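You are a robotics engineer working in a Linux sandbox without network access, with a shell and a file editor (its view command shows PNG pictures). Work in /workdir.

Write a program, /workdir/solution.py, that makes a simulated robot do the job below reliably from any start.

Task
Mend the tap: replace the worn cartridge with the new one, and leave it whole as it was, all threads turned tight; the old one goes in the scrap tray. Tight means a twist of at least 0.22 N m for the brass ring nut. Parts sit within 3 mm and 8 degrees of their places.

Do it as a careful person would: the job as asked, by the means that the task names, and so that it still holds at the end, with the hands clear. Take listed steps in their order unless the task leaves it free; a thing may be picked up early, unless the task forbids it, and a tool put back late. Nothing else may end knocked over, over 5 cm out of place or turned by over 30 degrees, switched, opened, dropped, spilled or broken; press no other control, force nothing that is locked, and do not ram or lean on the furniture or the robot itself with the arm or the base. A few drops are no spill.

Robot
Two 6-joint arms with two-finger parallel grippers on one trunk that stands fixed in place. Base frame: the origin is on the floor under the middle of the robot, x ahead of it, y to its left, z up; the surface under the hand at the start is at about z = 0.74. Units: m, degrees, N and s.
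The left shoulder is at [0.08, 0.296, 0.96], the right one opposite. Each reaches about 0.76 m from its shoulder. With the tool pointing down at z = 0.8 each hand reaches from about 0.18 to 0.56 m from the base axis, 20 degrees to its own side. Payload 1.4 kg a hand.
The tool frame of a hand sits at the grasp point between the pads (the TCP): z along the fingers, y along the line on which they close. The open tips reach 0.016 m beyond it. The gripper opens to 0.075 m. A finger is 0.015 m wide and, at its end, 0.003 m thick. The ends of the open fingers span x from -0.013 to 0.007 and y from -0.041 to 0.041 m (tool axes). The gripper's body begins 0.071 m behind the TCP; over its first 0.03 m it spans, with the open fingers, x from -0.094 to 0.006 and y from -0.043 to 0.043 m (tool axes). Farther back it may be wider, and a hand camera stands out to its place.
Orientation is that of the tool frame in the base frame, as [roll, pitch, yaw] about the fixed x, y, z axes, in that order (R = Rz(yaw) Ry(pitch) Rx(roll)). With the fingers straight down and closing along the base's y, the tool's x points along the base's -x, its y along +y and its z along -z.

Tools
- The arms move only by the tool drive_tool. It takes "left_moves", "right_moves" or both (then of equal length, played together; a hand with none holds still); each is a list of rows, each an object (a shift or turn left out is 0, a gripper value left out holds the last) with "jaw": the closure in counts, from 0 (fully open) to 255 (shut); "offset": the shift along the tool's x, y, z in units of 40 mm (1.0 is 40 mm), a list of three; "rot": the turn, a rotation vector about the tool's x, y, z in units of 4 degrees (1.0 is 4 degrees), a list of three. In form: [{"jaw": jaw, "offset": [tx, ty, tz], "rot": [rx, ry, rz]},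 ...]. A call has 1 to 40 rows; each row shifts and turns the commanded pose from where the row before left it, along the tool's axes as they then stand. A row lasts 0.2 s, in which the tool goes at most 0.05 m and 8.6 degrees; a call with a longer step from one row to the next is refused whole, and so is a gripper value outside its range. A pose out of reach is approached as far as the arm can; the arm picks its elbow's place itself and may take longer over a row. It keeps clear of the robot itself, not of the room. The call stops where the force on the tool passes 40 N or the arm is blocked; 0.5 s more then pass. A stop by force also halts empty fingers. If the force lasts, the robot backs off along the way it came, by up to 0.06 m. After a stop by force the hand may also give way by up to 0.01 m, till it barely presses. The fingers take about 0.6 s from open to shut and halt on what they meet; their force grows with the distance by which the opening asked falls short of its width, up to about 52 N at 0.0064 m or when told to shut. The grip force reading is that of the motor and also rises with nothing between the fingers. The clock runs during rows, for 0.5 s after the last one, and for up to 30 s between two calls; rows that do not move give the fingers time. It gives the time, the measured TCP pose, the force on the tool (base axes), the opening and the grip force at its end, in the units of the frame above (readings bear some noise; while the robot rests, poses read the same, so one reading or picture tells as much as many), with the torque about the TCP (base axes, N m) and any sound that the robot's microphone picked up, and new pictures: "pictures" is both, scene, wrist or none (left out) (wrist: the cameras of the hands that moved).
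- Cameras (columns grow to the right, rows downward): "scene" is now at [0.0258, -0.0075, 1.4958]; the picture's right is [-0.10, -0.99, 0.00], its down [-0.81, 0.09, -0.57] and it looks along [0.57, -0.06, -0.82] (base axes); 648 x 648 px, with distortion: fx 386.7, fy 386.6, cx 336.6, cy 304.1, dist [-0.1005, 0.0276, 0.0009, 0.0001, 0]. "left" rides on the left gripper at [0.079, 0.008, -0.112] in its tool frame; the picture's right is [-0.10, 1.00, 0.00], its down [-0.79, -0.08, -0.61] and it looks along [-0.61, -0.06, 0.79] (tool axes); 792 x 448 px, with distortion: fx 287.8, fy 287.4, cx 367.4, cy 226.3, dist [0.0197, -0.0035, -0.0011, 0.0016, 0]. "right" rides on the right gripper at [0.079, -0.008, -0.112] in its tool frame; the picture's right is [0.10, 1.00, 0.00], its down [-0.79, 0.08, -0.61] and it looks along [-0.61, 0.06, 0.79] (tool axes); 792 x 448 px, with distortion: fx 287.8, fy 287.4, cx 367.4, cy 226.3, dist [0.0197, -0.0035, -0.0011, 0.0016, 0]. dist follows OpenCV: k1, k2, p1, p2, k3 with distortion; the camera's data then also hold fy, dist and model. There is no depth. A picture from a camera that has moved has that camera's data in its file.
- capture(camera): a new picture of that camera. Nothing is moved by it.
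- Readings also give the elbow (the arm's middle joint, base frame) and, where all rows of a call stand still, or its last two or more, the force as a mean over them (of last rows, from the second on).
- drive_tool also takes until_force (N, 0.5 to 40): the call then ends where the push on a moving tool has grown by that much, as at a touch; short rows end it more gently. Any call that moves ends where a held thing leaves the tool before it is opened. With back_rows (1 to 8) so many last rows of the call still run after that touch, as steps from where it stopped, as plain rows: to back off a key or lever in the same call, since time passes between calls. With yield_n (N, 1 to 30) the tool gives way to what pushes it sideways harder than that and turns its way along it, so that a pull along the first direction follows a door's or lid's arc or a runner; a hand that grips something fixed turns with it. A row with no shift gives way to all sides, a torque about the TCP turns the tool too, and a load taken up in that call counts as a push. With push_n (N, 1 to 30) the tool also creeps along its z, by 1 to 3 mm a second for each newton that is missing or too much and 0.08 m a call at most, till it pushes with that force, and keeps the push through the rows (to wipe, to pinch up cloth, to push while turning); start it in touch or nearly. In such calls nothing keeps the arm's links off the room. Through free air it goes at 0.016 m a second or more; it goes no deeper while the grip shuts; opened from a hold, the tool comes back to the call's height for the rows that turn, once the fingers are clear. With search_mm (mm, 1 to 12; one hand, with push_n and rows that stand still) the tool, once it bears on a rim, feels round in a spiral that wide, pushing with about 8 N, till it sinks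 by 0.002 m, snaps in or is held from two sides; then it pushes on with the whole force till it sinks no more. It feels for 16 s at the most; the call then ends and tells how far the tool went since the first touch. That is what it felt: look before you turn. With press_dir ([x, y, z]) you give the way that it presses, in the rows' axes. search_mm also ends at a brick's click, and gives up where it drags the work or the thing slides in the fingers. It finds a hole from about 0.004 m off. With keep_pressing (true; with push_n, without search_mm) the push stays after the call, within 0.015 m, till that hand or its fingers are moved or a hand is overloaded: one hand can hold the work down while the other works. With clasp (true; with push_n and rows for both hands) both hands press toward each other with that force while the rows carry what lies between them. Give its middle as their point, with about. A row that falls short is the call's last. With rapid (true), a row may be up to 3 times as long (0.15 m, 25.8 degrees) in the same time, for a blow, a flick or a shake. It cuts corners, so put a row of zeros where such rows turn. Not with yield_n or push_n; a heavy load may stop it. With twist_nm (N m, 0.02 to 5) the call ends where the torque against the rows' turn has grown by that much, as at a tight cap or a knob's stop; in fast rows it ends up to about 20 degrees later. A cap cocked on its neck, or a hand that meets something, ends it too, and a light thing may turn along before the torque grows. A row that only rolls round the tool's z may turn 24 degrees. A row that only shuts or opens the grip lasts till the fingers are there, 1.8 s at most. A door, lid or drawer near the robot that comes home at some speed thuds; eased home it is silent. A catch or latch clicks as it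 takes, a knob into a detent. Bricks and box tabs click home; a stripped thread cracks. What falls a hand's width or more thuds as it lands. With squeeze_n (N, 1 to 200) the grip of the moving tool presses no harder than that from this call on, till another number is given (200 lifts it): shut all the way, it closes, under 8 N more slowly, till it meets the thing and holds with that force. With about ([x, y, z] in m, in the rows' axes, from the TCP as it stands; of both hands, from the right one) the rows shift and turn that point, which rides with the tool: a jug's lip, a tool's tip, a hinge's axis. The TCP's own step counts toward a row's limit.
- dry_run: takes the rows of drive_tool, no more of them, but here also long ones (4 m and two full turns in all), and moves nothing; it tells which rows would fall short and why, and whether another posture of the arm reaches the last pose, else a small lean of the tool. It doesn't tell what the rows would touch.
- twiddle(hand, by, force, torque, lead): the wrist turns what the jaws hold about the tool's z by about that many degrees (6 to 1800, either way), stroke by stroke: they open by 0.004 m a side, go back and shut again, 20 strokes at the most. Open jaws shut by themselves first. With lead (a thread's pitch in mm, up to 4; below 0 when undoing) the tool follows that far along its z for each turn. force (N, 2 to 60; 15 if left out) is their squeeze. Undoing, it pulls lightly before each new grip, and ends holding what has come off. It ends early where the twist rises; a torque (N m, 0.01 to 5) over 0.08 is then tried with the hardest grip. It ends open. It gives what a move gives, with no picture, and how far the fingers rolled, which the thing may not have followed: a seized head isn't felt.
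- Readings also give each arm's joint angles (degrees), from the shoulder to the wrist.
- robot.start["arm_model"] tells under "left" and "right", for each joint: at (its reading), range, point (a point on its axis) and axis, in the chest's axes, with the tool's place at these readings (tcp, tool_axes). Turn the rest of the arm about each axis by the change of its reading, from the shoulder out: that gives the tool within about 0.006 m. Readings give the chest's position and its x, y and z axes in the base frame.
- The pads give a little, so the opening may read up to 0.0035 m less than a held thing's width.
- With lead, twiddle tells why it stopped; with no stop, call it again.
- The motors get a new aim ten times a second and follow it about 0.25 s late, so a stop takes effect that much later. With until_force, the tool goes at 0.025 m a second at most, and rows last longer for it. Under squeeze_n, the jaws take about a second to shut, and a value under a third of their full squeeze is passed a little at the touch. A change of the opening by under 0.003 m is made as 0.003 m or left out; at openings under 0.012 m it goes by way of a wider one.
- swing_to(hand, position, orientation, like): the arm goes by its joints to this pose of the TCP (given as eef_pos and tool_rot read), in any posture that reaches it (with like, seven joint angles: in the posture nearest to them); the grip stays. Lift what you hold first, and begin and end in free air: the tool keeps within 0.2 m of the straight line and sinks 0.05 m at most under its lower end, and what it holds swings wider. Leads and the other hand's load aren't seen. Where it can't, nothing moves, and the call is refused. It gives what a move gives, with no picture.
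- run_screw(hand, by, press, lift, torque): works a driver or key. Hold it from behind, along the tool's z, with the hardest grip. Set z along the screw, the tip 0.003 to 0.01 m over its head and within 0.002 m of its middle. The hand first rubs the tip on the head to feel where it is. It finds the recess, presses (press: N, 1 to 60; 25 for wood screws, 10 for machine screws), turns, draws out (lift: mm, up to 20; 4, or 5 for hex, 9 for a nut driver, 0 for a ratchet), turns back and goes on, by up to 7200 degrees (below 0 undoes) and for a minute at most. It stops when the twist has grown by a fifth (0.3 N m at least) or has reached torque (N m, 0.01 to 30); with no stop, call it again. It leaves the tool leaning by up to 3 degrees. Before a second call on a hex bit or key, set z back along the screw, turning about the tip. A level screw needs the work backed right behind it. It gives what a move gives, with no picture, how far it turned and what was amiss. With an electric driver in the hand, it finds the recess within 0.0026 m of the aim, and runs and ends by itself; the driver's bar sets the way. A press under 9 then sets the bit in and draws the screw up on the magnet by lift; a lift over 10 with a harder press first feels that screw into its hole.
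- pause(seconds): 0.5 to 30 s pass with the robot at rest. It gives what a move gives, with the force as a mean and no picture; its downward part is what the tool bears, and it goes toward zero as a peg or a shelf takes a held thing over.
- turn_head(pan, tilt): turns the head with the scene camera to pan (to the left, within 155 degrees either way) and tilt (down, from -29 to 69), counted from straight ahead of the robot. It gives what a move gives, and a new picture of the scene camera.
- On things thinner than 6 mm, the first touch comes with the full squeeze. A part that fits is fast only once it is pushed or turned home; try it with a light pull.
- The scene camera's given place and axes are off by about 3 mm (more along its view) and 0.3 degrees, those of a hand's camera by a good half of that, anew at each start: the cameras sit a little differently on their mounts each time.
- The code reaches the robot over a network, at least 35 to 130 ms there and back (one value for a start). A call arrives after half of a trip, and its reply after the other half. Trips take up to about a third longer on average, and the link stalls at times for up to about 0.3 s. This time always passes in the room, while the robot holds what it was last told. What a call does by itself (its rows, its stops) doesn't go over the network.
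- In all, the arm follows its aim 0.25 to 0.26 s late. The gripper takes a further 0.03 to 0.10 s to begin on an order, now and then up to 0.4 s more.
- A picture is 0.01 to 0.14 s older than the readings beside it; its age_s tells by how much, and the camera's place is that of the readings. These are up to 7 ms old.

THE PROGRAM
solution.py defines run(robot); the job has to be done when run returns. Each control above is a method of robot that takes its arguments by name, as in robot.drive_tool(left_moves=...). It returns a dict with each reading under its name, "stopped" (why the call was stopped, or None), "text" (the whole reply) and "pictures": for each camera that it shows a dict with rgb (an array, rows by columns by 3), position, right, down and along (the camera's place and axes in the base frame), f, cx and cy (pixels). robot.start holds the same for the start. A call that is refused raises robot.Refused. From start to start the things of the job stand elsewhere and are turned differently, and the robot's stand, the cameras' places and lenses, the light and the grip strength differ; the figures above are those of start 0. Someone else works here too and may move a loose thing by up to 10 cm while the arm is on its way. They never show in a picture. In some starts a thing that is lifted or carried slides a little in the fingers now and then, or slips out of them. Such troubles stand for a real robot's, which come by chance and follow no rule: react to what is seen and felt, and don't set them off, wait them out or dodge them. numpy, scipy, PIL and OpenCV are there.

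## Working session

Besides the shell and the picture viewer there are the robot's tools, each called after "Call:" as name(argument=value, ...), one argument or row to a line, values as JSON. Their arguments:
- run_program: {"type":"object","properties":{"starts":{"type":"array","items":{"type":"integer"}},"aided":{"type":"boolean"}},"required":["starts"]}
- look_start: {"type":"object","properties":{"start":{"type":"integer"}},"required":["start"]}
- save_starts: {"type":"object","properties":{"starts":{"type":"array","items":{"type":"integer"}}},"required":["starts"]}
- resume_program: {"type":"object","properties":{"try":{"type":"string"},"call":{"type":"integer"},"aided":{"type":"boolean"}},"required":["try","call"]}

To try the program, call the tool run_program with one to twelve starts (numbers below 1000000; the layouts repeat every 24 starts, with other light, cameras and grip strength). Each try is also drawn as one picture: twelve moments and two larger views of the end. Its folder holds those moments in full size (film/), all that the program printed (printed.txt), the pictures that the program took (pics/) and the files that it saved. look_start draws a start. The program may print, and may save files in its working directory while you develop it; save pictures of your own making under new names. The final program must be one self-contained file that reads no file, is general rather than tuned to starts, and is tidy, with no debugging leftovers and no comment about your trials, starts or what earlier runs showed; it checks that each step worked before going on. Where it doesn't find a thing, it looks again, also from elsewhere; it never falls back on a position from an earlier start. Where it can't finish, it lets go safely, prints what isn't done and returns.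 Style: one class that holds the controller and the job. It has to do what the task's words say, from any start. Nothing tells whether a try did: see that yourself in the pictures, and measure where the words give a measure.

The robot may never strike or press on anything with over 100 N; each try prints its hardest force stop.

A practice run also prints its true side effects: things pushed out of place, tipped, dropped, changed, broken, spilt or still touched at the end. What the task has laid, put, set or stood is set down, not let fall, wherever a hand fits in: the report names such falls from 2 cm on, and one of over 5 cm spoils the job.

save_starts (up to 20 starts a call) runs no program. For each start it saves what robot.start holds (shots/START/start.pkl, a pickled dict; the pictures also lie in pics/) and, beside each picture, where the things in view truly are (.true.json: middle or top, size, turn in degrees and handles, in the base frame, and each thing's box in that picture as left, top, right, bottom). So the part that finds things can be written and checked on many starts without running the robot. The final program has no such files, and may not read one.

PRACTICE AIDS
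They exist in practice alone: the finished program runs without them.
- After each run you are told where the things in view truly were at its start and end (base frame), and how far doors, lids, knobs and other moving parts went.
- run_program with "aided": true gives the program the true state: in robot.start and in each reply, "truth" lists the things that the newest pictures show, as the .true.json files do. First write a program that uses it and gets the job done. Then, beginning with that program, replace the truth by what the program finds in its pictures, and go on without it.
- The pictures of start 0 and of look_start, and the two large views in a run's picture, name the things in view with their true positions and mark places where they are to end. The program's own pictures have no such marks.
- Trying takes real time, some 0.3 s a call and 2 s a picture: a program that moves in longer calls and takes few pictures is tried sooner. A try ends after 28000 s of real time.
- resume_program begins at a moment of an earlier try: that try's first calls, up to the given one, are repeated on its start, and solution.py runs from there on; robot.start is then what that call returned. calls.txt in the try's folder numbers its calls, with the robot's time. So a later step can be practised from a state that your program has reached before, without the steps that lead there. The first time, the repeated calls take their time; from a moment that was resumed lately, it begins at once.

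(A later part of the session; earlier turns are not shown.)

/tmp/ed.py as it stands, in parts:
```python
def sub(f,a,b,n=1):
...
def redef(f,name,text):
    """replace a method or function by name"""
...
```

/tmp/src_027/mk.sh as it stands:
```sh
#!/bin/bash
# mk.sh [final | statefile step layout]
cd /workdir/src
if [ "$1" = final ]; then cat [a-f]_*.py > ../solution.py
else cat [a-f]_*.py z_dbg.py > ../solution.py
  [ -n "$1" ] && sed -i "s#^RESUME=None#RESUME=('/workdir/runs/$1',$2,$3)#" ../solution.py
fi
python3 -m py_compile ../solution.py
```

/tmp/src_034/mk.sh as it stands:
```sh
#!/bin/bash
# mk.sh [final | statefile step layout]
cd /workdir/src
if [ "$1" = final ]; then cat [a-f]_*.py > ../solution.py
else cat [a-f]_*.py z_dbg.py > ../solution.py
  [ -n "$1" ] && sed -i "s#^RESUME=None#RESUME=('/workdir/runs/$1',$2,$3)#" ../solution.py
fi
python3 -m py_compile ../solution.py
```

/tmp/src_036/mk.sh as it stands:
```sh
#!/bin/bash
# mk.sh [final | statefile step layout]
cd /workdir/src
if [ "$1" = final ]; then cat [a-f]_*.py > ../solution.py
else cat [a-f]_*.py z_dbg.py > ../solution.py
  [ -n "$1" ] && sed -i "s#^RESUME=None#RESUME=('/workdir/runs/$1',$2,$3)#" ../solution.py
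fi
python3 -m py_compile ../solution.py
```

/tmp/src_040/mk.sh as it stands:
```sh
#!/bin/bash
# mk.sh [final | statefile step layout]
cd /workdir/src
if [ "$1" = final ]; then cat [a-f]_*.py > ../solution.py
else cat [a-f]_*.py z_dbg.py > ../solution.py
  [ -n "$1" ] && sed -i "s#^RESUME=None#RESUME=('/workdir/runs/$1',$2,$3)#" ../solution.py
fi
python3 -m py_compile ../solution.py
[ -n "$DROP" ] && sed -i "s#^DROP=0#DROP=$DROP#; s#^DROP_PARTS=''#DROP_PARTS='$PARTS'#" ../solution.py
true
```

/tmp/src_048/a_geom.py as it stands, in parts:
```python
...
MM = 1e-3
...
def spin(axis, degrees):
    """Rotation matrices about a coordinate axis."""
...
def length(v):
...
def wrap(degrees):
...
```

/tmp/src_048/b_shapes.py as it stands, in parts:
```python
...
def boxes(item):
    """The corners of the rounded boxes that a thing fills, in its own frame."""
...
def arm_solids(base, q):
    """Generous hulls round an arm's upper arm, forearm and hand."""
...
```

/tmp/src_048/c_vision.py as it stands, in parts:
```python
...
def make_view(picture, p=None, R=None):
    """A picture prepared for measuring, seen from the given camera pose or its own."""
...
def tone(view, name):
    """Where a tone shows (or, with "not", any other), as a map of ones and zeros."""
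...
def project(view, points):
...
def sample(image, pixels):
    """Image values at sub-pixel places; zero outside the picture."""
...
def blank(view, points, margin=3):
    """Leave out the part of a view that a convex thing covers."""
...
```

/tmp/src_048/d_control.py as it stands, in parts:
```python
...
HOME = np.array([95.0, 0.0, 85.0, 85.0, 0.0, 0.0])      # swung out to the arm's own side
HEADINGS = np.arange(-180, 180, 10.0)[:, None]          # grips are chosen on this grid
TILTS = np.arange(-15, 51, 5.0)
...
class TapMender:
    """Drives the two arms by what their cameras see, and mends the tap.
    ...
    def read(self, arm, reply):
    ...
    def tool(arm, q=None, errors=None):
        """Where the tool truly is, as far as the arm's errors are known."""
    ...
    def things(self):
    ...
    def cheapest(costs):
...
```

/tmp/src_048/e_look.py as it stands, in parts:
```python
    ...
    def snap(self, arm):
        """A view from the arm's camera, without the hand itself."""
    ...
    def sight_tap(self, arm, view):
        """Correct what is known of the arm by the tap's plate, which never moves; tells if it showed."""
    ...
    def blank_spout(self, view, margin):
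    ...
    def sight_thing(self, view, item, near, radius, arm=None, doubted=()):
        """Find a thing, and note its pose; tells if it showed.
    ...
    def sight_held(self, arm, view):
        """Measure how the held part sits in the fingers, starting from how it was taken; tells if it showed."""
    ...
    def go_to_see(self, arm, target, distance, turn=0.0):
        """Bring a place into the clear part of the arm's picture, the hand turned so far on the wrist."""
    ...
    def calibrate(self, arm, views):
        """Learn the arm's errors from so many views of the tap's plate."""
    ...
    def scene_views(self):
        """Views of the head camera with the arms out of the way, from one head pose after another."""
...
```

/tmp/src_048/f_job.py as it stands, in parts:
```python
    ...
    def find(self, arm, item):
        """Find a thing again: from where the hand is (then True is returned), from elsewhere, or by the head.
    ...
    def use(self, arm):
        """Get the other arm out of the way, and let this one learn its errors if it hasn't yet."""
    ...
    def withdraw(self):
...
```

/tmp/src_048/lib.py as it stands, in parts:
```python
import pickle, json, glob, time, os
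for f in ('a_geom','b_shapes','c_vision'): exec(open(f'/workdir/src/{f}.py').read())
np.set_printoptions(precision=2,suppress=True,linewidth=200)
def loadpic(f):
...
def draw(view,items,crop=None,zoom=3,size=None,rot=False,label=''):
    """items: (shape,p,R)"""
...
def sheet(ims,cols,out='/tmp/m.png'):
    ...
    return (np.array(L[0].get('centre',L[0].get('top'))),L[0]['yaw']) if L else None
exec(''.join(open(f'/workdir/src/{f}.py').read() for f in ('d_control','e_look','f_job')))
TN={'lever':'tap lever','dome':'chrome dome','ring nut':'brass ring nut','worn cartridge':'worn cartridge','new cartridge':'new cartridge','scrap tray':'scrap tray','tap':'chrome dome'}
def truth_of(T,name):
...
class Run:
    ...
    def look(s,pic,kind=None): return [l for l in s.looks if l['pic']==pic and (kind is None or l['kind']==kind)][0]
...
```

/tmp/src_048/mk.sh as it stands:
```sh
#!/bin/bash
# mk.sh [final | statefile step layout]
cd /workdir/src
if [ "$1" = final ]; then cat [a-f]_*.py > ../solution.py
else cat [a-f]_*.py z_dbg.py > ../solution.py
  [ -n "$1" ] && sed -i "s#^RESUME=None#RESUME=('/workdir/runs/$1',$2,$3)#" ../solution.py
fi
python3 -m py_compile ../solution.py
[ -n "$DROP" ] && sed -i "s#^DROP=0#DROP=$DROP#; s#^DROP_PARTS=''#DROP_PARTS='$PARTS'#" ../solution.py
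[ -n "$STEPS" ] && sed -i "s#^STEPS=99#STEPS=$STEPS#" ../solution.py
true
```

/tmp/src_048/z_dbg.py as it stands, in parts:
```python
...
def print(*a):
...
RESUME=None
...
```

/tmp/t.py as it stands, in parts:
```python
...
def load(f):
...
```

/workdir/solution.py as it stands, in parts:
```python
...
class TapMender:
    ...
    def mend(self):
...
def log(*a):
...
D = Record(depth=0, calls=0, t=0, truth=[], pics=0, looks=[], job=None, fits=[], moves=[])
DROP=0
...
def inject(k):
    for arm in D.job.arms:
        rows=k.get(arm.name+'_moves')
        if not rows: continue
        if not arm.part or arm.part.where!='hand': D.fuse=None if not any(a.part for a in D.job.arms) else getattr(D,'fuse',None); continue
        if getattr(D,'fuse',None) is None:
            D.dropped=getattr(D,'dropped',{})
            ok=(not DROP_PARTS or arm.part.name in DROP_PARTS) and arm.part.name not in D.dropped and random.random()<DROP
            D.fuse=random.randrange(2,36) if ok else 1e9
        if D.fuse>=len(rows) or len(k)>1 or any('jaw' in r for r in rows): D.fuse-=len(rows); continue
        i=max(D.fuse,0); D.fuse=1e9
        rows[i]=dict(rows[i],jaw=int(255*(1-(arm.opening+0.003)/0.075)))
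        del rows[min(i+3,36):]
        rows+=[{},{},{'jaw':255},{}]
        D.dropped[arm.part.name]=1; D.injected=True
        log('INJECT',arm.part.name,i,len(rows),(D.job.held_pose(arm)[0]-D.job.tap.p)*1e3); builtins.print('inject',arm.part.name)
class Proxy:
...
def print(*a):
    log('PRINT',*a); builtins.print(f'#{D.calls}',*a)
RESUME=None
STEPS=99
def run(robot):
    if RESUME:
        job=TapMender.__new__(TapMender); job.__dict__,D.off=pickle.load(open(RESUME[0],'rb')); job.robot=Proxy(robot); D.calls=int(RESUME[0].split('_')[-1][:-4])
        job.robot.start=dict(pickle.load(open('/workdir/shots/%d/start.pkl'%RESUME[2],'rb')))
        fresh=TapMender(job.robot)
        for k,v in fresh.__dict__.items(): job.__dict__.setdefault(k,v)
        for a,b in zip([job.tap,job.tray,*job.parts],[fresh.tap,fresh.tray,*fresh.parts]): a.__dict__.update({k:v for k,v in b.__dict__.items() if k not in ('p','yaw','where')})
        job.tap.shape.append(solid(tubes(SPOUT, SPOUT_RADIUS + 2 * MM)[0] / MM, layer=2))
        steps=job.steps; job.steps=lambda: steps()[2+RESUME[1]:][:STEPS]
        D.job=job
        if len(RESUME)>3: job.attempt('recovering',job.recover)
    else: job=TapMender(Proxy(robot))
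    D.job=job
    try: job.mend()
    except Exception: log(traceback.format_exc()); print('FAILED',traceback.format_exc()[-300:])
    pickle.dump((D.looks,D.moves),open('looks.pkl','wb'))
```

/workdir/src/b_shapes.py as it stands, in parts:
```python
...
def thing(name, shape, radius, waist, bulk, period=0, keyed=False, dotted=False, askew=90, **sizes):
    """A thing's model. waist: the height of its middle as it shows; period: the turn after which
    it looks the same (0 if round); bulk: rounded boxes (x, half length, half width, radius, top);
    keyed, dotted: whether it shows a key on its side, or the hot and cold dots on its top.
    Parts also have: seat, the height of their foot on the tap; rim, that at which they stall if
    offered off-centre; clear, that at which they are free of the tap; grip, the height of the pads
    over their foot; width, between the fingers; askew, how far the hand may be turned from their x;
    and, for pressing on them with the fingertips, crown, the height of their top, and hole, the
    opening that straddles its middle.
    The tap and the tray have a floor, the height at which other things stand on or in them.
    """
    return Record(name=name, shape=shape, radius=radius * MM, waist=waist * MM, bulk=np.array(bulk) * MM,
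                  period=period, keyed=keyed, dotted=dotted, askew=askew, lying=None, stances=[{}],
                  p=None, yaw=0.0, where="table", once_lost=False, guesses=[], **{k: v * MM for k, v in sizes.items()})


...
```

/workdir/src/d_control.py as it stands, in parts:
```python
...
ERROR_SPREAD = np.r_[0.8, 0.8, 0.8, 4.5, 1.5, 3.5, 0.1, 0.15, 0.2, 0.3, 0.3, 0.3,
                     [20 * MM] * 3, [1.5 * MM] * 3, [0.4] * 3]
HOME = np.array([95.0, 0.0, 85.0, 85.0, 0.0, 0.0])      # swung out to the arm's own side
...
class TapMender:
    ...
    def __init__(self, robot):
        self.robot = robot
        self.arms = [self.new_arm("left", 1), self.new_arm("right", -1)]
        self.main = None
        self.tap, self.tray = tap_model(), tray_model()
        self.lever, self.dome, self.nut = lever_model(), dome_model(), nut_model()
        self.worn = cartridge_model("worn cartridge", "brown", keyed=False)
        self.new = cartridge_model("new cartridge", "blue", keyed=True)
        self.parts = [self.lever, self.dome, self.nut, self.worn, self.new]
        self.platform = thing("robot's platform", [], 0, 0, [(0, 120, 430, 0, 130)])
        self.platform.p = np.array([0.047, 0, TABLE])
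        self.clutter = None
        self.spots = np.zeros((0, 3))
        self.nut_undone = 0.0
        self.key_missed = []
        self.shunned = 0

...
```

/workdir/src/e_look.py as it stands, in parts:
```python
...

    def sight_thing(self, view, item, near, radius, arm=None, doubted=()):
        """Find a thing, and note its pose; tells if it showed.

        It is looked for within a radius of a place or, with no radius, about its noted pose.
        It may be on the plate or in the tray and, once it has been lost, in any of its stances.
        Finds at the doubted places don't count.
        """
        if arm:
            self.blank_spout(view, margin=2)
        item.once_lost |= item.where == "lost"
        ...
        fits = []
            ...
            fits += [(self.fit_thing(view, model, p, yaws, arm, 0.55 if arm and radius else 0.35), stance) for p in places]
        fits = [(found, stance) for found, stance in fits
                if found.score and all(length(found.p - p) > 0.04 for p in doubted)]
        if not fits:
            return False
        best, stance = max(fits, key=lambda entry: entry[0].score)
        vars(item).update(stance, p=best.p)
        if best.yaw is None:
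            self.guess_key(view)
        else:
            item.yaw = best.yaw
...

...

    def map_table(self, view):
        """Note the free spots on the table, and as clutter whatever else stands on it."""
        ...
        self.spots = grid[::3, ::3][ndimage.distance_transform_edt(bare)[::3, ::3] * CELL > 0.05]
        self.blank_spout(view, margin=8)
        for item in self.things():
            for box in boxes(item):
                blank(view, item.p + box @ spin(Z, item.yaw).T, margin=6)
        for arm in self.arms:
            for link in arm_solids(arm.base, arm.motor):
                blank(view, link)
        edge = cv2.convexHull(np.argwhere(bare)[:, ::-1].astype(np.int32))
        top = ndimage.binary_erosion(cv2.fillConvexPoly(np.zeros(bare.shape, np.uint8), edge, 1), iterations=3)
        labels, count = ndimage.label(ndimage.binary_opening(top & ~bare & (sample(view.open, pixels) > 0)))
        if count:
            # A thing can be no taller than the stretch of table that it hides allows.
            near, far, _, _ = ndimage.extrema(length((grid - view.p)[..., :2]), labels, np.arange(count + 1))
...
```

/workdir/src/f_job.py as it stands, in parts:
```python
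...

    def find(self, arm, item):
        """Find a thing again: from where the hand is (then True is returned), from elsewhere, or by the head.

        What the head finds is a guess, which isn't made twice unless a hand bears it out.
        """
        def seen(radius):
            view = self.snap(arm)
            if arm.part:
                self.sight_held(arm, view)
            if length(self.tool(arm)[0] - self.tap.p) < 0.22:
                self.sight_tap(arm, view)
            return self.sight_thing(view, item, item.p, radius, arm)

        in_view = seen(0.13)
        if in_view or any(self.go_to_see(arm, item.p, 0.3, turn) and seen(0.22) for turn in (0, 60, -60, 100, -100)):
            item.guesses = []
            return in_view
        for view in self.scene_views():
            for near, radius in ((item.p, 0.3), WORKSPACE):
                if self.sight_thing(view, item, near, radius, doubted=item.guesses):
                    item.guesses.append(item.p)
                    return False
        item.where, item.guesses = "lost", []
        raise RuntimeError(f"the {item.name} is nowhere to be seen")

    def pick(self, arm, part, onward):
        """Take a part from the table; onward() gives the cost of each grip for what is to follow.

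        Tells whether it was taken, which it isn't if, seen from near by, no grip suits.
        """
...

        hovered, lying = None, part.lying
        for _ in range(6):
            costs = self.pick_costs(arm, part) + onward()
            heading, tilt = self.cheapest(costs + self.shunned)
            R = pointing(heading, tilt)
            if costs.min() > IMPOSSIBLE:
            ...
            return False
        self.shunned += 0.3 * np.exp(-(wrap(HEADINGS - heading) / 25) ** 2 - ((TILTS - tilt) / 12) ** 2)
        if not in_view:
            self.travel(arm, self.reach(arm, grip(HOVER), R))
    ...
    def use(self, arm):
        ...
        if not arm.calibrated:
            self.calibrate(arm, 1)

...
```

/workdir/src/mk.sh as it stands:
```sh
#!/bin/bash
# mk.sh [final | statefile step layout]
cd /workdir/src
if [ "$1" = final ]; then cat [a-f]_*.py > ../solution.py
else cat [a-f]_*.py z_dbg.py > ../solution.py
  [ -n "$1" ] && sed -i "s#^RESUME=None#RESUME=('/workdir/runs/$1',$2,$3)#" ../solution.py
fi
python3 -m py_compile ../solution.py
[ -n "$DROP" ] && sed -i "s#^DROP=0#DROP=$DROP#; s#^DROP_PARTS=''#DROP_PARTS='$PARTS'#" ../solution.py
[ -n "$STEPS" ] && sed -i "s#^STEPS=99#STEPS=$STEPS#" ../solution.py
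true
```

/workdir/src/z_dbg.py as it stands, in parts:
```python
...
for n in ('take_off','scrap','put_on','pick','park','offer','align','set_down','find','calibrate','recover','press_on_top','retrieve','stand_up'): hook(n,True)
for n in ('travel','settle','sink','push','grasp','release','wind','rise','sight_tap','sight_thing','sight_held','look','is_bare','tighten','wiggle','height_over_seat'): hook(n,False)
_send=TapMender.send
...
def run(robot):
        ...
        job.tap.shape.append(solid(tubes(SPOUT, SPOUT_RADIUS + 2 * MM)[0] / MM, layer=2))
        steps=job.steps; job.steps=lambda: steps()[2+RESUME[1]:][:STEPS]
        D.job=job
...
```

```bash
cd /workdir; cat /tmp/ed.py; cat > /tmp/e3.py <<'E'
exec(open('/tmp/ed.py').read())
sub('d_control','[20 * MM] * 3, [1.5 * MM] * 3, [0.4] * 3]','15 * MM, 10 * MM, 4 * MM, [1.5 * MM] * 3, [0.4] * 3]')
sub('d_control','''        self.clutter = None
''','''        self.clutter = self.grid = self.bare = None
''')
sub('b_shapes',' once_lost=False, guesses=[], ',' once_lost=False, ')
sub('e_look','''    def sight_thing(self, view, item, near, radius, arm=None, doubted=()):''','''    def sight_thing(self, view, item, near, radius, arm=None):''')
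sub('e_look','''        Finds at the doubted places don't count.
''','')
sub('e_look','''        fits = [(found, stance) for found, stance in fits
                if found.score and all(length(found.p - p) > 0.04 for p in doubted)]
        if not fits:
            return False
        best, stance = max(fits, key=lambda entry: entry[0].score)
''','''        best, stance = max(fits, key=lambda entry: entry[0].score)
        if not best.score:
            return False
''')
sub('e_look','''        self.blank_spout(view, margin=8)
        for item in self.things():
            for box in boxes(item):
                blank(view, item.p + box @ spin(Z, item.yaw).T, margin=6)
        for arm in self.arms:
            for link in arm_solids(arm.base, arm.motor):
                blank(view, link)
        edge =''','''        self.blank_known(view)
        edge =''')
sub('e_look','''        if count:
            # A thing''','''        self.grid, self.bare = grid, top & ~ndimage.binary_dilation(labels, iterations=3)
        if count:
            # A thing''')
sub('e_look','''    def map_table(self, view):''','''    def blank_known(self, view, sought=None):
        """Leave the arms and the known things, but for a sought one, out of a view of the head."""
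        self.blank_spout(view, margin=8)
        for item in self.things():
            for box in boxes(item) if item is not sought else ():
                blank(view, item.p + box @ spin(Z, item.yaw).T, margin=6)
        for arm in self.arms:
            for link in arm_solids(arm.base, arm.motor):
                blank(view, link)

    def strays(self, view, item):
        """Places where the head sees something of a thing's tone on what was bare table, the likeliest first."""
        self.blank_known(view, item)
        covered, alike = (sample(tone(view, name), project(view, self.grid)) for name in ("not table", item.shape[0].tone))
        labels, count = ndimage.label(ndimage.binary_opening(self.bare & (covered > 0.5)))
        sizes = np.bincount(labels.ravel(), alike.ravel() * (labels.ravel() > 0))
        return [self.grid[labels == label].mean(0) for label in np.argsort(-sizes)[:3] if sizes[label] > 6]

    def map_table(self, view):''')
redef('f_job','find','''    def find(self, arm, item):
        """Find a thing again: from where the hand is (then True is returned), from elsewhere, or where the head sees one."""
        def seen(arm, near, radius):
            view = self.snap(arm)
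            if arm.part:
                self.sight_held(arm, view)
            if length(self.tool(arm)[0] - self.tap.p) < 0.22:
                self.sight_tap(arm, view)
            return self.sight_thing(view, item, near, radius, arm)

        def sought(arm, near):
            tried.append(near)
            return any(self.go_to_see(arm, near, 0.3, turn) and seen(arm, near, 0.22) for turn in (0, 60, -60, 100, -100))

        tried = []
        if (in_view := seen(arm, item.p, 0.13)) or sought(arm, item.p):
            return in_view
        for view in self.scene_views():
            for place in self.strays(view, item):
                if length(tried - place).min() > 0.06:
                    seeker = min(self.arms, key=lambda arm: length(place - arm.base))
                    self.use(seeker)
                    found = sought(seeker, place)
                    self.withdraw()
                    if found:
                        return False
        item.where = "lost"
        raise RuntimeError(f"the {item.name} is nowhere to be seen")
''')
sub('f_job','''        hovered, lying = None, part.lying
''','''        hovered, lying, alike = None, part.lying, 0
''')
sub('f_job','''            heading, tilt = self.cheapest(costs + self.shunned)
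''','''            heading, tilt = self.cheapest(costs + self.shunned - 0.4 * alike)
            alike = np.exp(-(wrap(HEADINGS - heading) / 25) ** 2 - ((TILTS - tilt) / 12) ** 2)
''')
sub('f_job','''        self.shunned += 0.3 * np.exp(-(wrap(HEADINGS - heading) / 25) ** 2 - ((TILTS - tilt) / 12) ** 2)
''','''        self.shunned += 0.3 * alike
''')
sub('f_job','''            self.calibrate(arm, 1)''','''            self.calibrate(arm, 2)''')
sub('z_dbg',"'wiggle','height_over_seat')","'wiggle','height_over_seat','strays')")
E
python3 /tmp/e3.py; src/mk.sh; cat > /tmp/t17.py <<'E'
exec(open('/workdir/src/lib.py').read())
import sys
ims=[]
for s in sys.argv[1:]:
    d,k,st=s.split(':'); r=Run(d); k=int(k)
    J=TapMender.__new__(TapMender); J.__dict__=pickle.load(open(r.d+f'/state_9.pkl','rb'))[0]
    aims=[a.motor for a in J.arms]
    for a in J.arms: a.motor=HOME*[a.side,1,1,1,1,1]
    J.map_table(make_view(loadpic(r.files[0])))
    g,b=J.grid,J.bare
    J.__dict__=pickle.load(open(r.d+f'/state_{st}.pkl','rb'))[0]; J.grid,J.bare=g,b
    for a in J.arms: a.motor=HOME*[a.side,1,1,1,1,1]
    l=r.look(k,'sight_thing'); it=[i for i in (*J.parts,J.tray) if i.name==l['item'].name][0]
    v=make_view(loadpic(r.files[k-1])); P=J.strays(v,it); print(s,it.name,P,truth_of(l['truth'],it.name))
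    im=draw(v,[],zoom=1)
    for u in project(v,g[b][::7]).astype(int):
        if (u>=0).all() and (u<648).all(): im[u[1],u[0]]=(0,0,255)
    for i,p in enumerate(P): cv2.circle(im,tuple(project(v,p).astype(int)),14-4*i,(255,255,0),1)
    ims.append(im[150:520])
sheet(ims,2)
E
python3 /tmp/t17.py 048_start96:15:22; grep -l "sight_thing([a-z ]*,0.3)" runs/0[34]*/log.txt | tr '\n' ' '
```

```text
def sub(f,a,b,n=1):
    f='/workdir/src/'+f
    s=open(f).read(); assert a in s,(f,a); open(f,'w').write(s.replace(a,b) if n==0 else s.replace(a,b,n))
def redef(f,name,text):
    """replace a method or function by name"""
    import re
    f='/workdir/src/'+f
    s=open(f).read()
    m=re.search(r'^( *)def '+name+r'\(',s,re.M); assert m,(f,name)
    ind=m.group(1); i=m.start()
    m2=re.compile(r'\n+(?=^ {0,%d}\S)'%len(ind),re.M).search(s,m.end())
    j=m2.start() if m2 else len(s.rstrip('\n'))
    s=s[:i]+text.strip('\n')+s[j:] if text.strip() else s[:i].rstrip('\n')+s[j:]
    open(f,'w').write(s)
runs/039_start66/log.txt runs/039_start68/log.txt runs/042_start86/log.txt runs/046_start93/log.txt runs/048_start96/log.txt Traceback (most recent call last):
  File "/tmp/e3.py", line 2, in <module>
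    sub('d_control','[20 * MM] * 3, [1.5 * MM] * 3, [0.4] * 3]','15 * MM, 10 * MM, 4 * MM, [1.5 * MM] * 3, [0.4] * 3]')
    ~~~^^^^^^^^^^^^^^^^^^^^^^^^^^^^^^^^^^^^^^^^^^^^^^^^^^^^^^^^^^^^^^^^^^^^^^^^^^^^^^^^^^^^^^^^^^^^^^^^^^^^^^^^^^^^^^^^
  File "<string>", line 3, in sub
FileNotFoundError: [Errno 2] No such file or directory: '/workdir/src/d_control'
Traceback (most recent call last):
  File "/tmp/t17.py", line 10, in <module>
    g,b=J.grid,J.bare
        ^^^^^^
AttributeError: 'TapMender' object has no attribute 'grid'. Did you mean: 'glide'?
```

View /tmp/m.png

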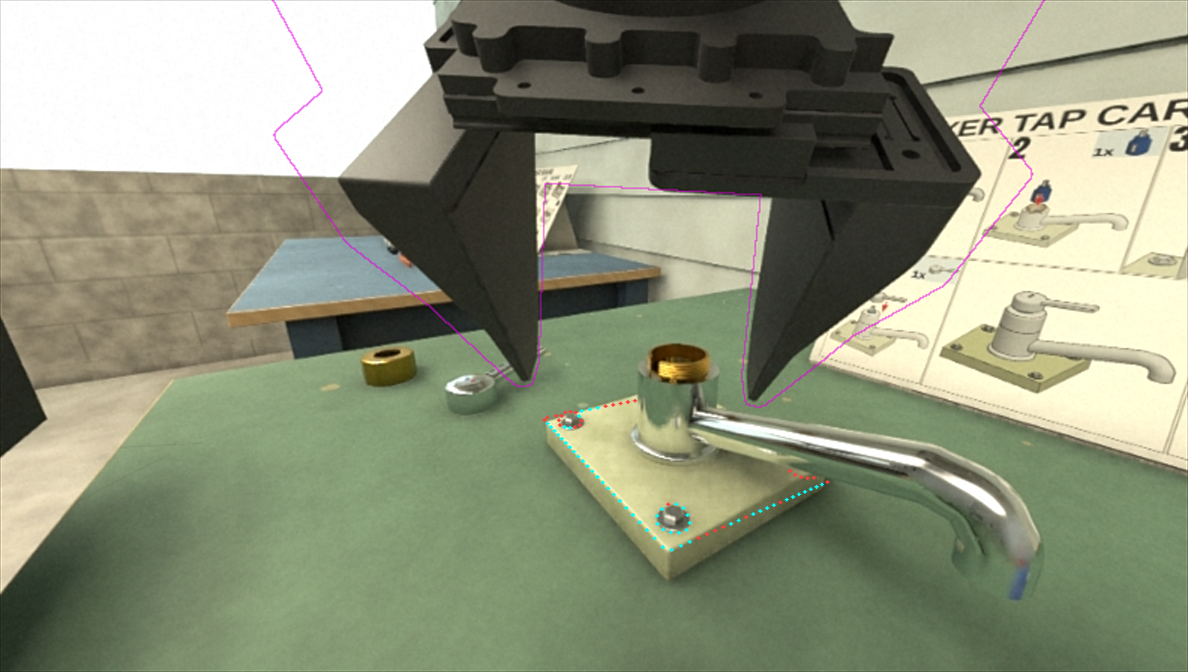

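```bash
cd /workdir; sed -i "s#f='/workdir/src/'+f#f='/workdir/src/'+f+('' if f.endswith('.py') else '.py')#" /tmp/ed.py; python3 /tmp/e3.py && src/mk.sh; for r in 039_start66 039_start68 042_start86; do grep -m2 "sight_thing([a-z ]*,0.3)" runs/$r/log.txt | cut -c1-60;  ls runs/$r/state* | sed 's/.*state_//; s/.pkl//' | sort -n | tr '\n' ' '; grep -B200 -m1 "sight_thing([a-z ]*,0.3)" runs/$r/log.txt | grep "^> " | tail -1; done
```

```text
      sight_thing(new cartridge,0.3) pic 56 True [(13, 0.62)
      sight_thing(new cartridge,0.3) pic 64 False [(11, 0.52
9 47 70 98 165 187 202 217 220 240 243 261 264 284 343 404 487 542 > put_on(new cartridge) #243 t326.9
      sight_thing(dome,0.3) pic 20 False [(7, 0.29), (6, 0.2
      sight_thing(dome,0.3) pic 21 True [(0, 0.0), (8, 0.26)
9 37 50 66 137 150 152 162 171 200 294 392 395 397 399 401 403 > recover() #50 t72.8
      sight_thing(lever,0.3) pic 15 True [(5, 0.26), (4, 0.2
9 22 38 75 141 159 196 213 219 258 266 270 396 440 443 446 448 450 452 > recover() #22 t43.4
```

```bash
cd /workdir; python3 /tmp/t17.py 048_start96:15:22 039_start66:56:243 039_start68:20:50 042_start86:15:22
```

```text
048_start96:15:22 lever [array([0.52, 0.57, 0.74])] (array([0.51, 0.55, 0.73]), 122.0, 176)
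039_start66:56:243 new cartridge [array([0.67, 0.33, 0.74])] (array([0.66, 0.32, 0.73]), 19.0, 90)
039_start68:20:50 dome [array([0.89, 0.4 , 0.74])] (array([0.86, 0.38, 0.74]), 93.0, 180)
042_start86:15:22 lever [array([0.48, 0.43, 0.74])] (array([0.46, 0.41, 0.73]), 20.0, 90)
```

View /tmp/m.png

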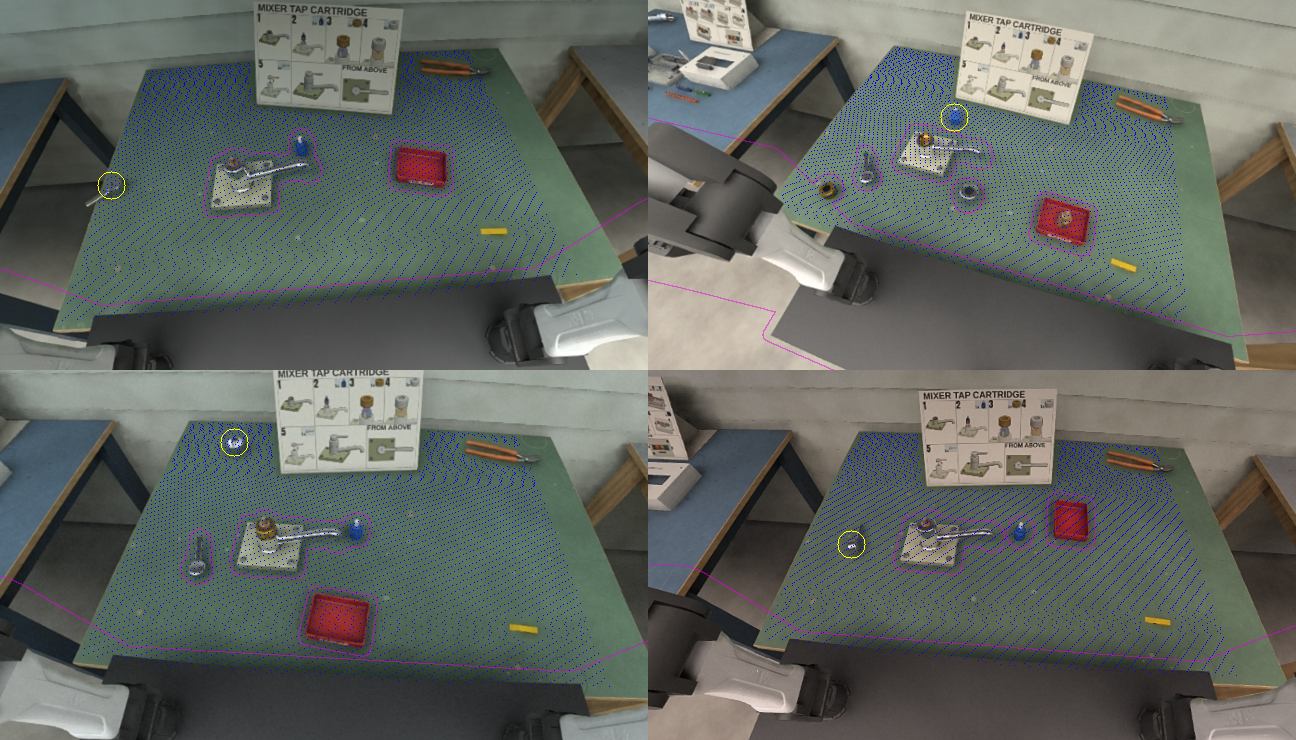

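```bash
cd /workdir; python3 - <<'E'
exec(open('/tmp/ed.py').read())
sub('z_dbg',"        steps=job.steps;","""        if job.bare is None:
            import glob,json
            dd=os.path.dirname(RESUME[0]); f=sorted(glob.glob(dd+'/pics/*scene.png'))[1][:-4]; pic=json.load(open(f+'.json')); pic['rgb']=cv2.imread(f+'.png')[:,:,::-1].copy()
            j=TapMender.__new__(TapMender); j.__dict__=pickle.load(open(dd+'/state_9.pkl','rb'))[0]
            for a in j.arms: a.motor=HOME*[a.side,1,1,1,1,1]
            j.map_table(make_view(pic)); job.grid,job.bare=j.grid,j.bare
        steps=job.steps;""")
E
ls runs/048_start96/pics | head -8; STEPS=1 src/mk.sh 048_start96/state_22.pkl 0 0,1
```

```text
000_left.json
000_left.png
000_right.json
000_right.png
000_scene.json
000_scene.png
004_scene.json
004_scene.png
```

Call:
resume_program(
  try="048_start96",
  call=22,
  aided=true,
)

```text
start 96: the program ran to its end; ended at 134 s after 61 calls; force stops 0; side effects: none; picture: runs/049_start96/film.png
truly, at the start (base frame, m): new cartridge middle [0.59, 0.044, 0.773], turned 65.0 degrees; chrome dome middle [0.49, 0.2, 0.832], turned -90.0 degrees; tap lever middle [0.49, 0.168, 0.871], turned -90.0 degrees; scrap tray top [0.5, -0.272, 0.744], turned -105.0 degrees; scrap tray middle [0.5, -0.272, 0.755], turned -105.0 degrees; 60 mm tile wedge middle [0.305, -0.41, 0.746], turned -99.0 degrees
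truly, at the end (base frame, m): new cartridge middle [0.59, 0.044, 0.773], turned 65.0 degrees; chrome dome middle [0.49, 0.2, 0.832], turned -90.0 degrees; tap lever middle [0.411, 0.347, 0.757], turned -91.0 degrees; worn cartridge middle [0.489, 0.2, 0.838], turned -90.0 degrees; scrap tray top [0.5, -0.272, 0.744], turned -105.0 degrees; 60 mm tile wedge middle [0.305, -0.41, 0.746], turned -99.0 degrees
#83 The tap is mended.
```

```bash
cd /workdir; python3 - <<'E'
exec(open('/tmp/ed.py').read())
sub('z_dbg',"    D.job=job\n    try: job.mend()","""    D.job=job
    if ORDER:
        all_steps=job.steps
        def mk(s):
            def m(*a):
                if getattr(D,'cur',None) is not s: D.cur=s; D.dropped={}
                s[1](*a)
            return (s[0],m,*s[2:])
        job.steps=lambda: all_steps()[:2]+[mk(list(all_steps()[2+k])) for k in ORDER]+all_steps()[-1:]
    try: job.mend()""")
sub('z_dbg',"STEPS=99\n","STEPS=99\nORDER=[]\n")
sub('z_dbg',"random.randrange(2,36)","random.randrange(2,22)")
sub('z_dbg',"; builtins.print('inject',arm.part.name)","")
sub('z_dbg',"    log('PRINT',*a); builtins.print(f'#{D.calls}',*a)","    log('PRINT',*a)\n    if not (DROP and 'slipped' in a[0]): builtins.print(f'#{D.calls}',a[0].split(': ')[-1] if DROP else a[0])")
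s=open('/workdir/src/mk.sh').read().replace('true\n','[ -n "$ORDER" ] && sed -i "s#^ORDER=\\[\\]#ORDER=[$ORDER]#" ../solution.py\ntrue\n')
open('/workdir/src/mk.sh','w').write(s)
E
cat > src/drops <<'E'
#!/usr/bin/env python3
# drops <run glob>: what became of each dropped part
exec(open('/workdir/src/lib.py').read())
import sys,re
np.set_printoptions(precision=0)
for d in sorted(glob.glob('/workdir/runs/'+sys.argv[1])):
    r=Run(os.path.basename(d)); L=open(d+'/log.txt').read().split('\n'); tap=r.looks[-1]['tap'].p
    for i,s in enumerate(L):
        m=re.search(r'Setback while (.*): the (.*) slipped',s)
        if not m: continue
        call=re.search(r'#(\d+)',L[i+1])
        pics=[int(x) for t in L[i:] for x in re.findall(r'pic (\d+)',t)]
        land=next((t for l in r.looks if pics and l['pic']>=pics[0] and (t:=truth_of(l['truth'],m[2]))),None)
        at=next((re.search(r'\[.*\]',t)[0] for t in L[max(i-4,0):i] if 'INJECT' in t),'natural')
        print(d[-11:],'#'+(call[1] if call else '?'),m[1][:6],m[2],at,'->',*(((land[0]-tap)*1e3,'yaw',round(land[1]),'tilt',land[2]) if land else ['unseen']))
    print(d[-11:],[s for s in L if 'PRINT' in s][-1][:60])
E
chmod +x src/drops; ORDER=0,8,0,8,0,8,0 DROP=1 PARTS=lever src/mk.sh; grep -n "^ORDER\|^DROP" solution.py
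```

```text
1715:DROP=1
1716:DROP_PARTS='lever'
1821:ORDER=[0,8,0,8,0,8,0]
```

Call:
run_program(
  starts=[102,103,104,105,106,107],
  aided=true,
)

```text
start 102: the program ran to its end; ended at 877 s after 759 calls; force stops 0; side effects: mt lever was dropped, not set down; picture: runs/050_start102/film.png
truly, at the start (base frame, m): new cartridge middle [0.337, 0.238, 0.773], turned -105.0 degrees; chrome dome middle [0.49, 0.3, 0.832], turned -90.0 degrees; tap lever middle [0.49, 0.268, 0.871], turned -90.0 degrees; scrap tray top [0.438, -0.14, 0.744], turned -68.0 degrees; 60 mm tile wedge middle [0.305, -0.31, 0.746], turned -99.0 degrees; scrap tray middle [0.438, -0.14, 0.755], turned -68.0 degrees
truly, at the end (base frame, m): new cartridge middle [0.337, 0.238, 0.773], turned -105.0 degrees; chrome dome middle [0.49, 0.3, 0.832], turned -90.0 degrees; tap lever middle [0.408, 0.484, 0.757], turned 22.0 degrees; worn cartridge middle [0.489, 0.3, 0.838], turned -90.0 degrees; scrap tray top [0.438, -0.14, 0.744], turned -68.0 degrees; 60 mm tile wedge middle [0.305, -0.31, 0.746], turned -99.0 degrees
#455 the lever doesn't go on
#470 the lever is another way up than it seemed
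#759 The tap is mended.

start 103: the program ran to its end; ended at 180 s after 130 calls; force stops 0; side effects: none; picture: runs/050_start103/film.png
truly, at the start (base frame, m): new cartridge middle [0.529, 0.197, 0.773], turned 127.0 degrees; chrome dome middle [0.49, 0.35, 0.832], turned -90.0 degrees; tap lever middle [0.49, 0.318, 0.871], turned -90.0 degrees; scrap tray top [0.445, -0.191, 0.744], turned -54.0 degrees; 60 mm tile wedge middle [0.305, -0.26, 0.746], turned -99.0 degrees; scrap tray middle [0.445, -0.191, 0.755], turned -54.0 degrees
truly, at the end (base frame, m): new cartridge middle [0.529, 0.197, 0.773], turned 127.0 degrees; chrome dome middle [0.49, 0.35, 0.832], turned -90.0 degrees; tap lever middle [0.572, 0.45, 0.756], turned -3.0 degrees; worn cartridge middle [0.489, 0.35, 0.838], turned -90.0 degrees; scrap tray top [0.445, -0.191, 0.744], turned -54.0 degrees
#115 no grip suits the lever
#118 no grip suits the lever
#121 no grip suits the lever
#124 no grip suits the lever
#127 no grip suits the lever
#130 taking the lever off; fitting the lever; taking the lever off; fitting the lever; taking the lever off

start 104: the program ran to its end; ended at 580 s after 485 calls; force stops 0; side effects: none; picture: runs/050_start104/film.png
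truly, at the start (base frame, m): new cartridge middle [0.605, -0.048, 0.773], turned -107.0 degrees; chrome dome middle [0.49, 0.25, 0.832], turned -90.0 degrees; tap lever middle [0.49, 0.218, 0.871], turned -90.0 degrees; scrap tray top [0.604, -0.241, 0.744], turned -59.0 degrees; 60 mm tile wedge middle [0.305, -0.36, 0.746], turned -99.0 degrees; scrap tray middle [0.604, -0.241, 0.755], turned -59.0 degrees
truly, at the end (base frame, m): new cartridge middle [0.605, -0.048, 0.773], turned -107.0 degrees; chrome dome middle [0.49, 0.25, 0.832], turned -90.0 degrees; tap lever middle [0.402, 0.398, 0.757], turned -79.0 degrees; worn cartridge middle [0.489, 0.25, 0.838], turned -90.0 degrees; scrap tray top [0.604, -0.241, 0.744], turned -59.0 degrees; 60 mm tile wedge middle [0.305, -0.36, 0.746], turned -99.0 degrees
#69 the lever is no longer where it was
#485 The tap is mended.

start 105: the program ran to its end; ended at 441 s after 399 calls; force stops 0; side effects: mt lever was dropped, not set down; picture: runs/050_start105/film.png
truly, at the start (base frame, m): new cartridge middle [0.476, -0.414, 0.773], turned 31.0 degrees; chrome dome middle [0.523, -0.24, 0.832], turned -135.0 degrees; tap lever middle [0.5, -0.263, 0.871], turned -135.0 degrees; worn cartridge middle [0.522, -0.24, 0.838], turned -135.0 degrees; scrap tray top [0.373, -0.356, 0.744], turned 150.0 degrees; scrap tray middle [0.373, -0.356, 0.755], turned 150.0 degrees; leaflet middle [0.601, -0.612, 0.873], turned -148.0 degrees
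truly, at the end (base frame, m): new cartridge middle [0.476, -0.414, 0.773], turned 31.0 degrees; chrome dome middle [0.523, -0.24, 0.832], turned -135.0 degrees; tap lever middle [0.573, -0.424, 0.757], turned 119.0 degrees; worn cartridge middle [0.522, -0.24, 0.838], turned -135.0 degrees; scrap tray top [0.373, -0.356, 0.744], turned 150.0 degrees; 60 mm tile wedge middle [-0.039, -0.541, 0.746], turned -144.0 degrees
#358 the fingers missed the lever
#387 no grip suits the lever
#390 no grip suits the lever
#392 no grip suits the lever
#394 no grip suits the lever
#396 no grip suits the lever
#399 fitting the lever; taking the lever off

start 106: the program ran to its end; ended at 356 s after 325 calls; force stops 0; side effects: none; picture: runs/050_start106/film.png
truly, at the start (base frame, m): new cartridge middle [0.474, -0.022, 0.773], turned -94.0 degrees; chrome dome middle [0.49, 0.25, 0.832], turned -90.0 degrees; tap lever middle [0.49, 0.218, 0.871], turned -90.0 degrees; scrap tray top [0.629, -0.278, 0.744], turned -78.0 degrees; 60 mm tile wedge middle [0.305, -0.36, 0.746], turned -99.0 degrees; scrap tray middle [0.629, -0.278, 0.755], turned -78.0 degrees
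truly, at the end (base frame, m): new cartridge middle [0.474, -0.022, 0.773], turned -94.0 degrees; chrome dome middle [0.49, 0.25, 0.832], turned -90.0 degrees; tap lever middle [0.498, 0.353, 0.756], turned 13.0 degrees; worn cartridge middle [0.489, 0.25, 0.838], turned -90.0 degrees; scrap tray top [0.629, -0.278, 0.744], turned -78.0 degrees; 60 mm tile wedge middle [0.305, -0.36, 0.746], turned -99.0 degrees
#313 no grip suits the lever
#316 no grip suits the lever
#319 no grip suits the lever
#322 no grip suits the lever
#325 taking the lever off; fitting the lever; taking the lever off

start 107: the program ran to its end; ended at 552 s after 443 calls; force stops 0; side effects: mt lever was dropped, not set down; picture: runs/050_start107/film.png
truly, at the start (base frame, m): new cartridge middle [0.517, -0.02, 0.773], turned 38.0 degrees; chrome dome middle [0.49, 0.35, 0.832], turned -90.0 degrees; tap lever middle [0.49, 0.318, 0.871], turned -90.0 degrees; scrap tray top [0.324, 0.037, 0.744], turned -103.0 degrees; 60 mm tile wedge middle [0.305, -0.26, 0.746], turned -99.0 degrees; scrap tray middle [0.324, 0.037, 0.755], turned -103.0 degrees
truly, at the end (base frame, m): new cartridge middle [0.517, -0.02, 0.773], turned 38.0 degrees; chrome dome middle [0.49, 0.35, 0.832], turned -90.0 degrees; tap lever middle [0.494, 0.595, 0.752], turned -12.0 degrees; worn cartridge middle [0.489, 0.35, 0.838], turned -90.0 degrees; scrap tray top [0.324, 0.037, 0.744], turned -103.0 degrees
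#159 the lever is another way up than it seemed
#165 no grip suits the lever
#169 no grip suits the lever
#310 the lever is another way up than it seemed
#330 the lever is another way up than it seemed
#443 The tap is mended.
```

```bash
cd /workdir; src/drops '050*'
```

```text
50_start102 #35 taking lever [-2.7 0.8 141.3] -> [ 28. 120.  -2.] yaw -49 tilt 90
50_start102 #82 fittin lever [-118.2 162.7 69.2] -> [-76. 176.   0.] yaw 44 tilt 0
50_start102 #144 taking lever [-0.2 1.7 144.7] -> [ 15. 156. -10.] yaw -11 tilt 174
50_start102 #201 fittin lever [-113.1 165.7 71.4] -> [-33. 187. -10.] yaw 144 tilt 174
50_start102 #553 taking lever [-5.7 4.5 143.7] -> [-28. 112. -10.] yaw 21 tilt 174
50_start102 #622 fittin lever [-0.1 0.3 132.7] -> [  2. -12. 115.] yaw -90 tilt 0
50_start102 #722 taking lever [-3.1 3.7 139.6] -> [-183.  156.  -13.] yaw 153 tilt 90
50_start102 PRINT The tap is mended.
50_start103 #27 taking lever [-2.7 1.9 140.6] -> [-159. -124.    0.] yaw 63 tilt 0
50_start103 #47 fittin lever [-161. -126.1 0.] -> [-133. -124.    0.] yaw 86 tilt 0
50_start103 #112 taking lever [-2. -0. 139.9] -> [ 52. 102. -13.] yaw -3 tilt 90
50_start103 PRINT Not done: taking the lever off; fitting the lever; tak
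50_start104 #25 taking lever [-4.7 2.7 141.1] -> [ 45. 116. -13.] yaw 15 tilt 90
50_start104 #82 fittin lever [-115.5 117.6 0.] -> [-103.  114.    0.] yaw 34 tilt 0
50_start104 #150 taking lever [-5.7 1.8 140.] -> [ -6. 318. -10.] yaw -6 tilt 174
50_start104 #215 fittin lever [-94.1 180.5 0.] -> [-99. 175.   0.] yaw -53 tilt 0
50_start104 #270 taking lever [-6.6 3.5 141.8] -> [ 36. 211. -10.] yaw -4 tilt 174
50_start104 #327 fittin lever [-103.4 175.9 71.7] -> [-157.  131.  -10.] yaw -89 tilt 174
50_start104 #445 taking lever [-4.3 1.8 142.8] -> [ 40. 159. -10.] yaw -20 tilt 174
50_start104 PRINT The tap is mended.
50_start105 #29 taking lever [2.5 1.6 161.4] -> [ -4.   7. 115.] yaw -136 tilt 0
50_start105 #74 fittin lever [-144.5 97.3 71.2] -> [-30. 170. -13.] yaw 64 tilt 90
50_start105 #181 taking lever [-4.5 2.8 140.9] -> [-66. 212. -10.] yaw 97 tilt 174
50_start105 #241 fittin lever [-142.6 99.3 72.1] -> [-31. 179. -13.] yaw 95 tilt 90
50_start105 #343 taking lever natural -> [  70. -208.    0.] yaw 124 tilt 0
50_start105 #381 fittin lever [73.9 -213.9 0.7] -> [  61. -205.    0.] yaw 119 tilt 0
50_start105 PRINT Not done: fitting the lever; taking the lever off
50_start106 #22 taking lever [-1.7 0.5 140.6] -> [-17. 178.   0.] yaw 23 tilt 0
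50_start106 #42 fittin lever [-21.8 172.5 67.8] -> [ 30. 162. -10.] yaw 22 tilt 174
50_start106 #140 taking lever [-3.9 2.3 141.6] -> [ 16. 209. -13.] yaw 36 tilt 90
50_start106 #190 fittin lever [-84.4 184.5 0.] -> [-86. 186.   0.] yaw 15 tilt 0
50_start106 #295 taking lever [-2.9 2.5 141.5] -> [-36. 130. -10.] yaw 11 tilt 174
50_start106 #309 taking lever natural -> [-18. 100. -13.] yaw 13 tilt 90
50_start106 PRINT Not done: taking the lever off; fitting the lever; tak
50_start107 #26 taking lever [-2.8 -1.5 139.4] -> [-75. 206.   0.] yaw 85 tilt 0
50_start107 #48 fittin lever [-77.6 212.8 70.4] -> [-54. 281.   0.] yaw -2 tilt 0
50_start107 #119 taking lever [-3.5 -0.3 140.9] -> [ 38. 129.   0.] yaw -67 tilt 0
50_start107 #136 fittin lever [38.1 131.4 67.3] -> [125. 220. -13.] yaw 65 tilt 90
50_start107 #304 taking lever [-2.5 1.6 138.8] -> [-23. 194. -10.] yaw -3 tilt 174
50_start107 #324 fittin lever [-28.6 201.9 -0.] -> [-10. 175. -10.] yaw 8 tilt 174
50_start107 #438 taking lever [-4.1 -0.7 138.8] -> [-24. 247. -10.] yaw -12 tilt 174
50_start107 PRINT The tap is mended.
```

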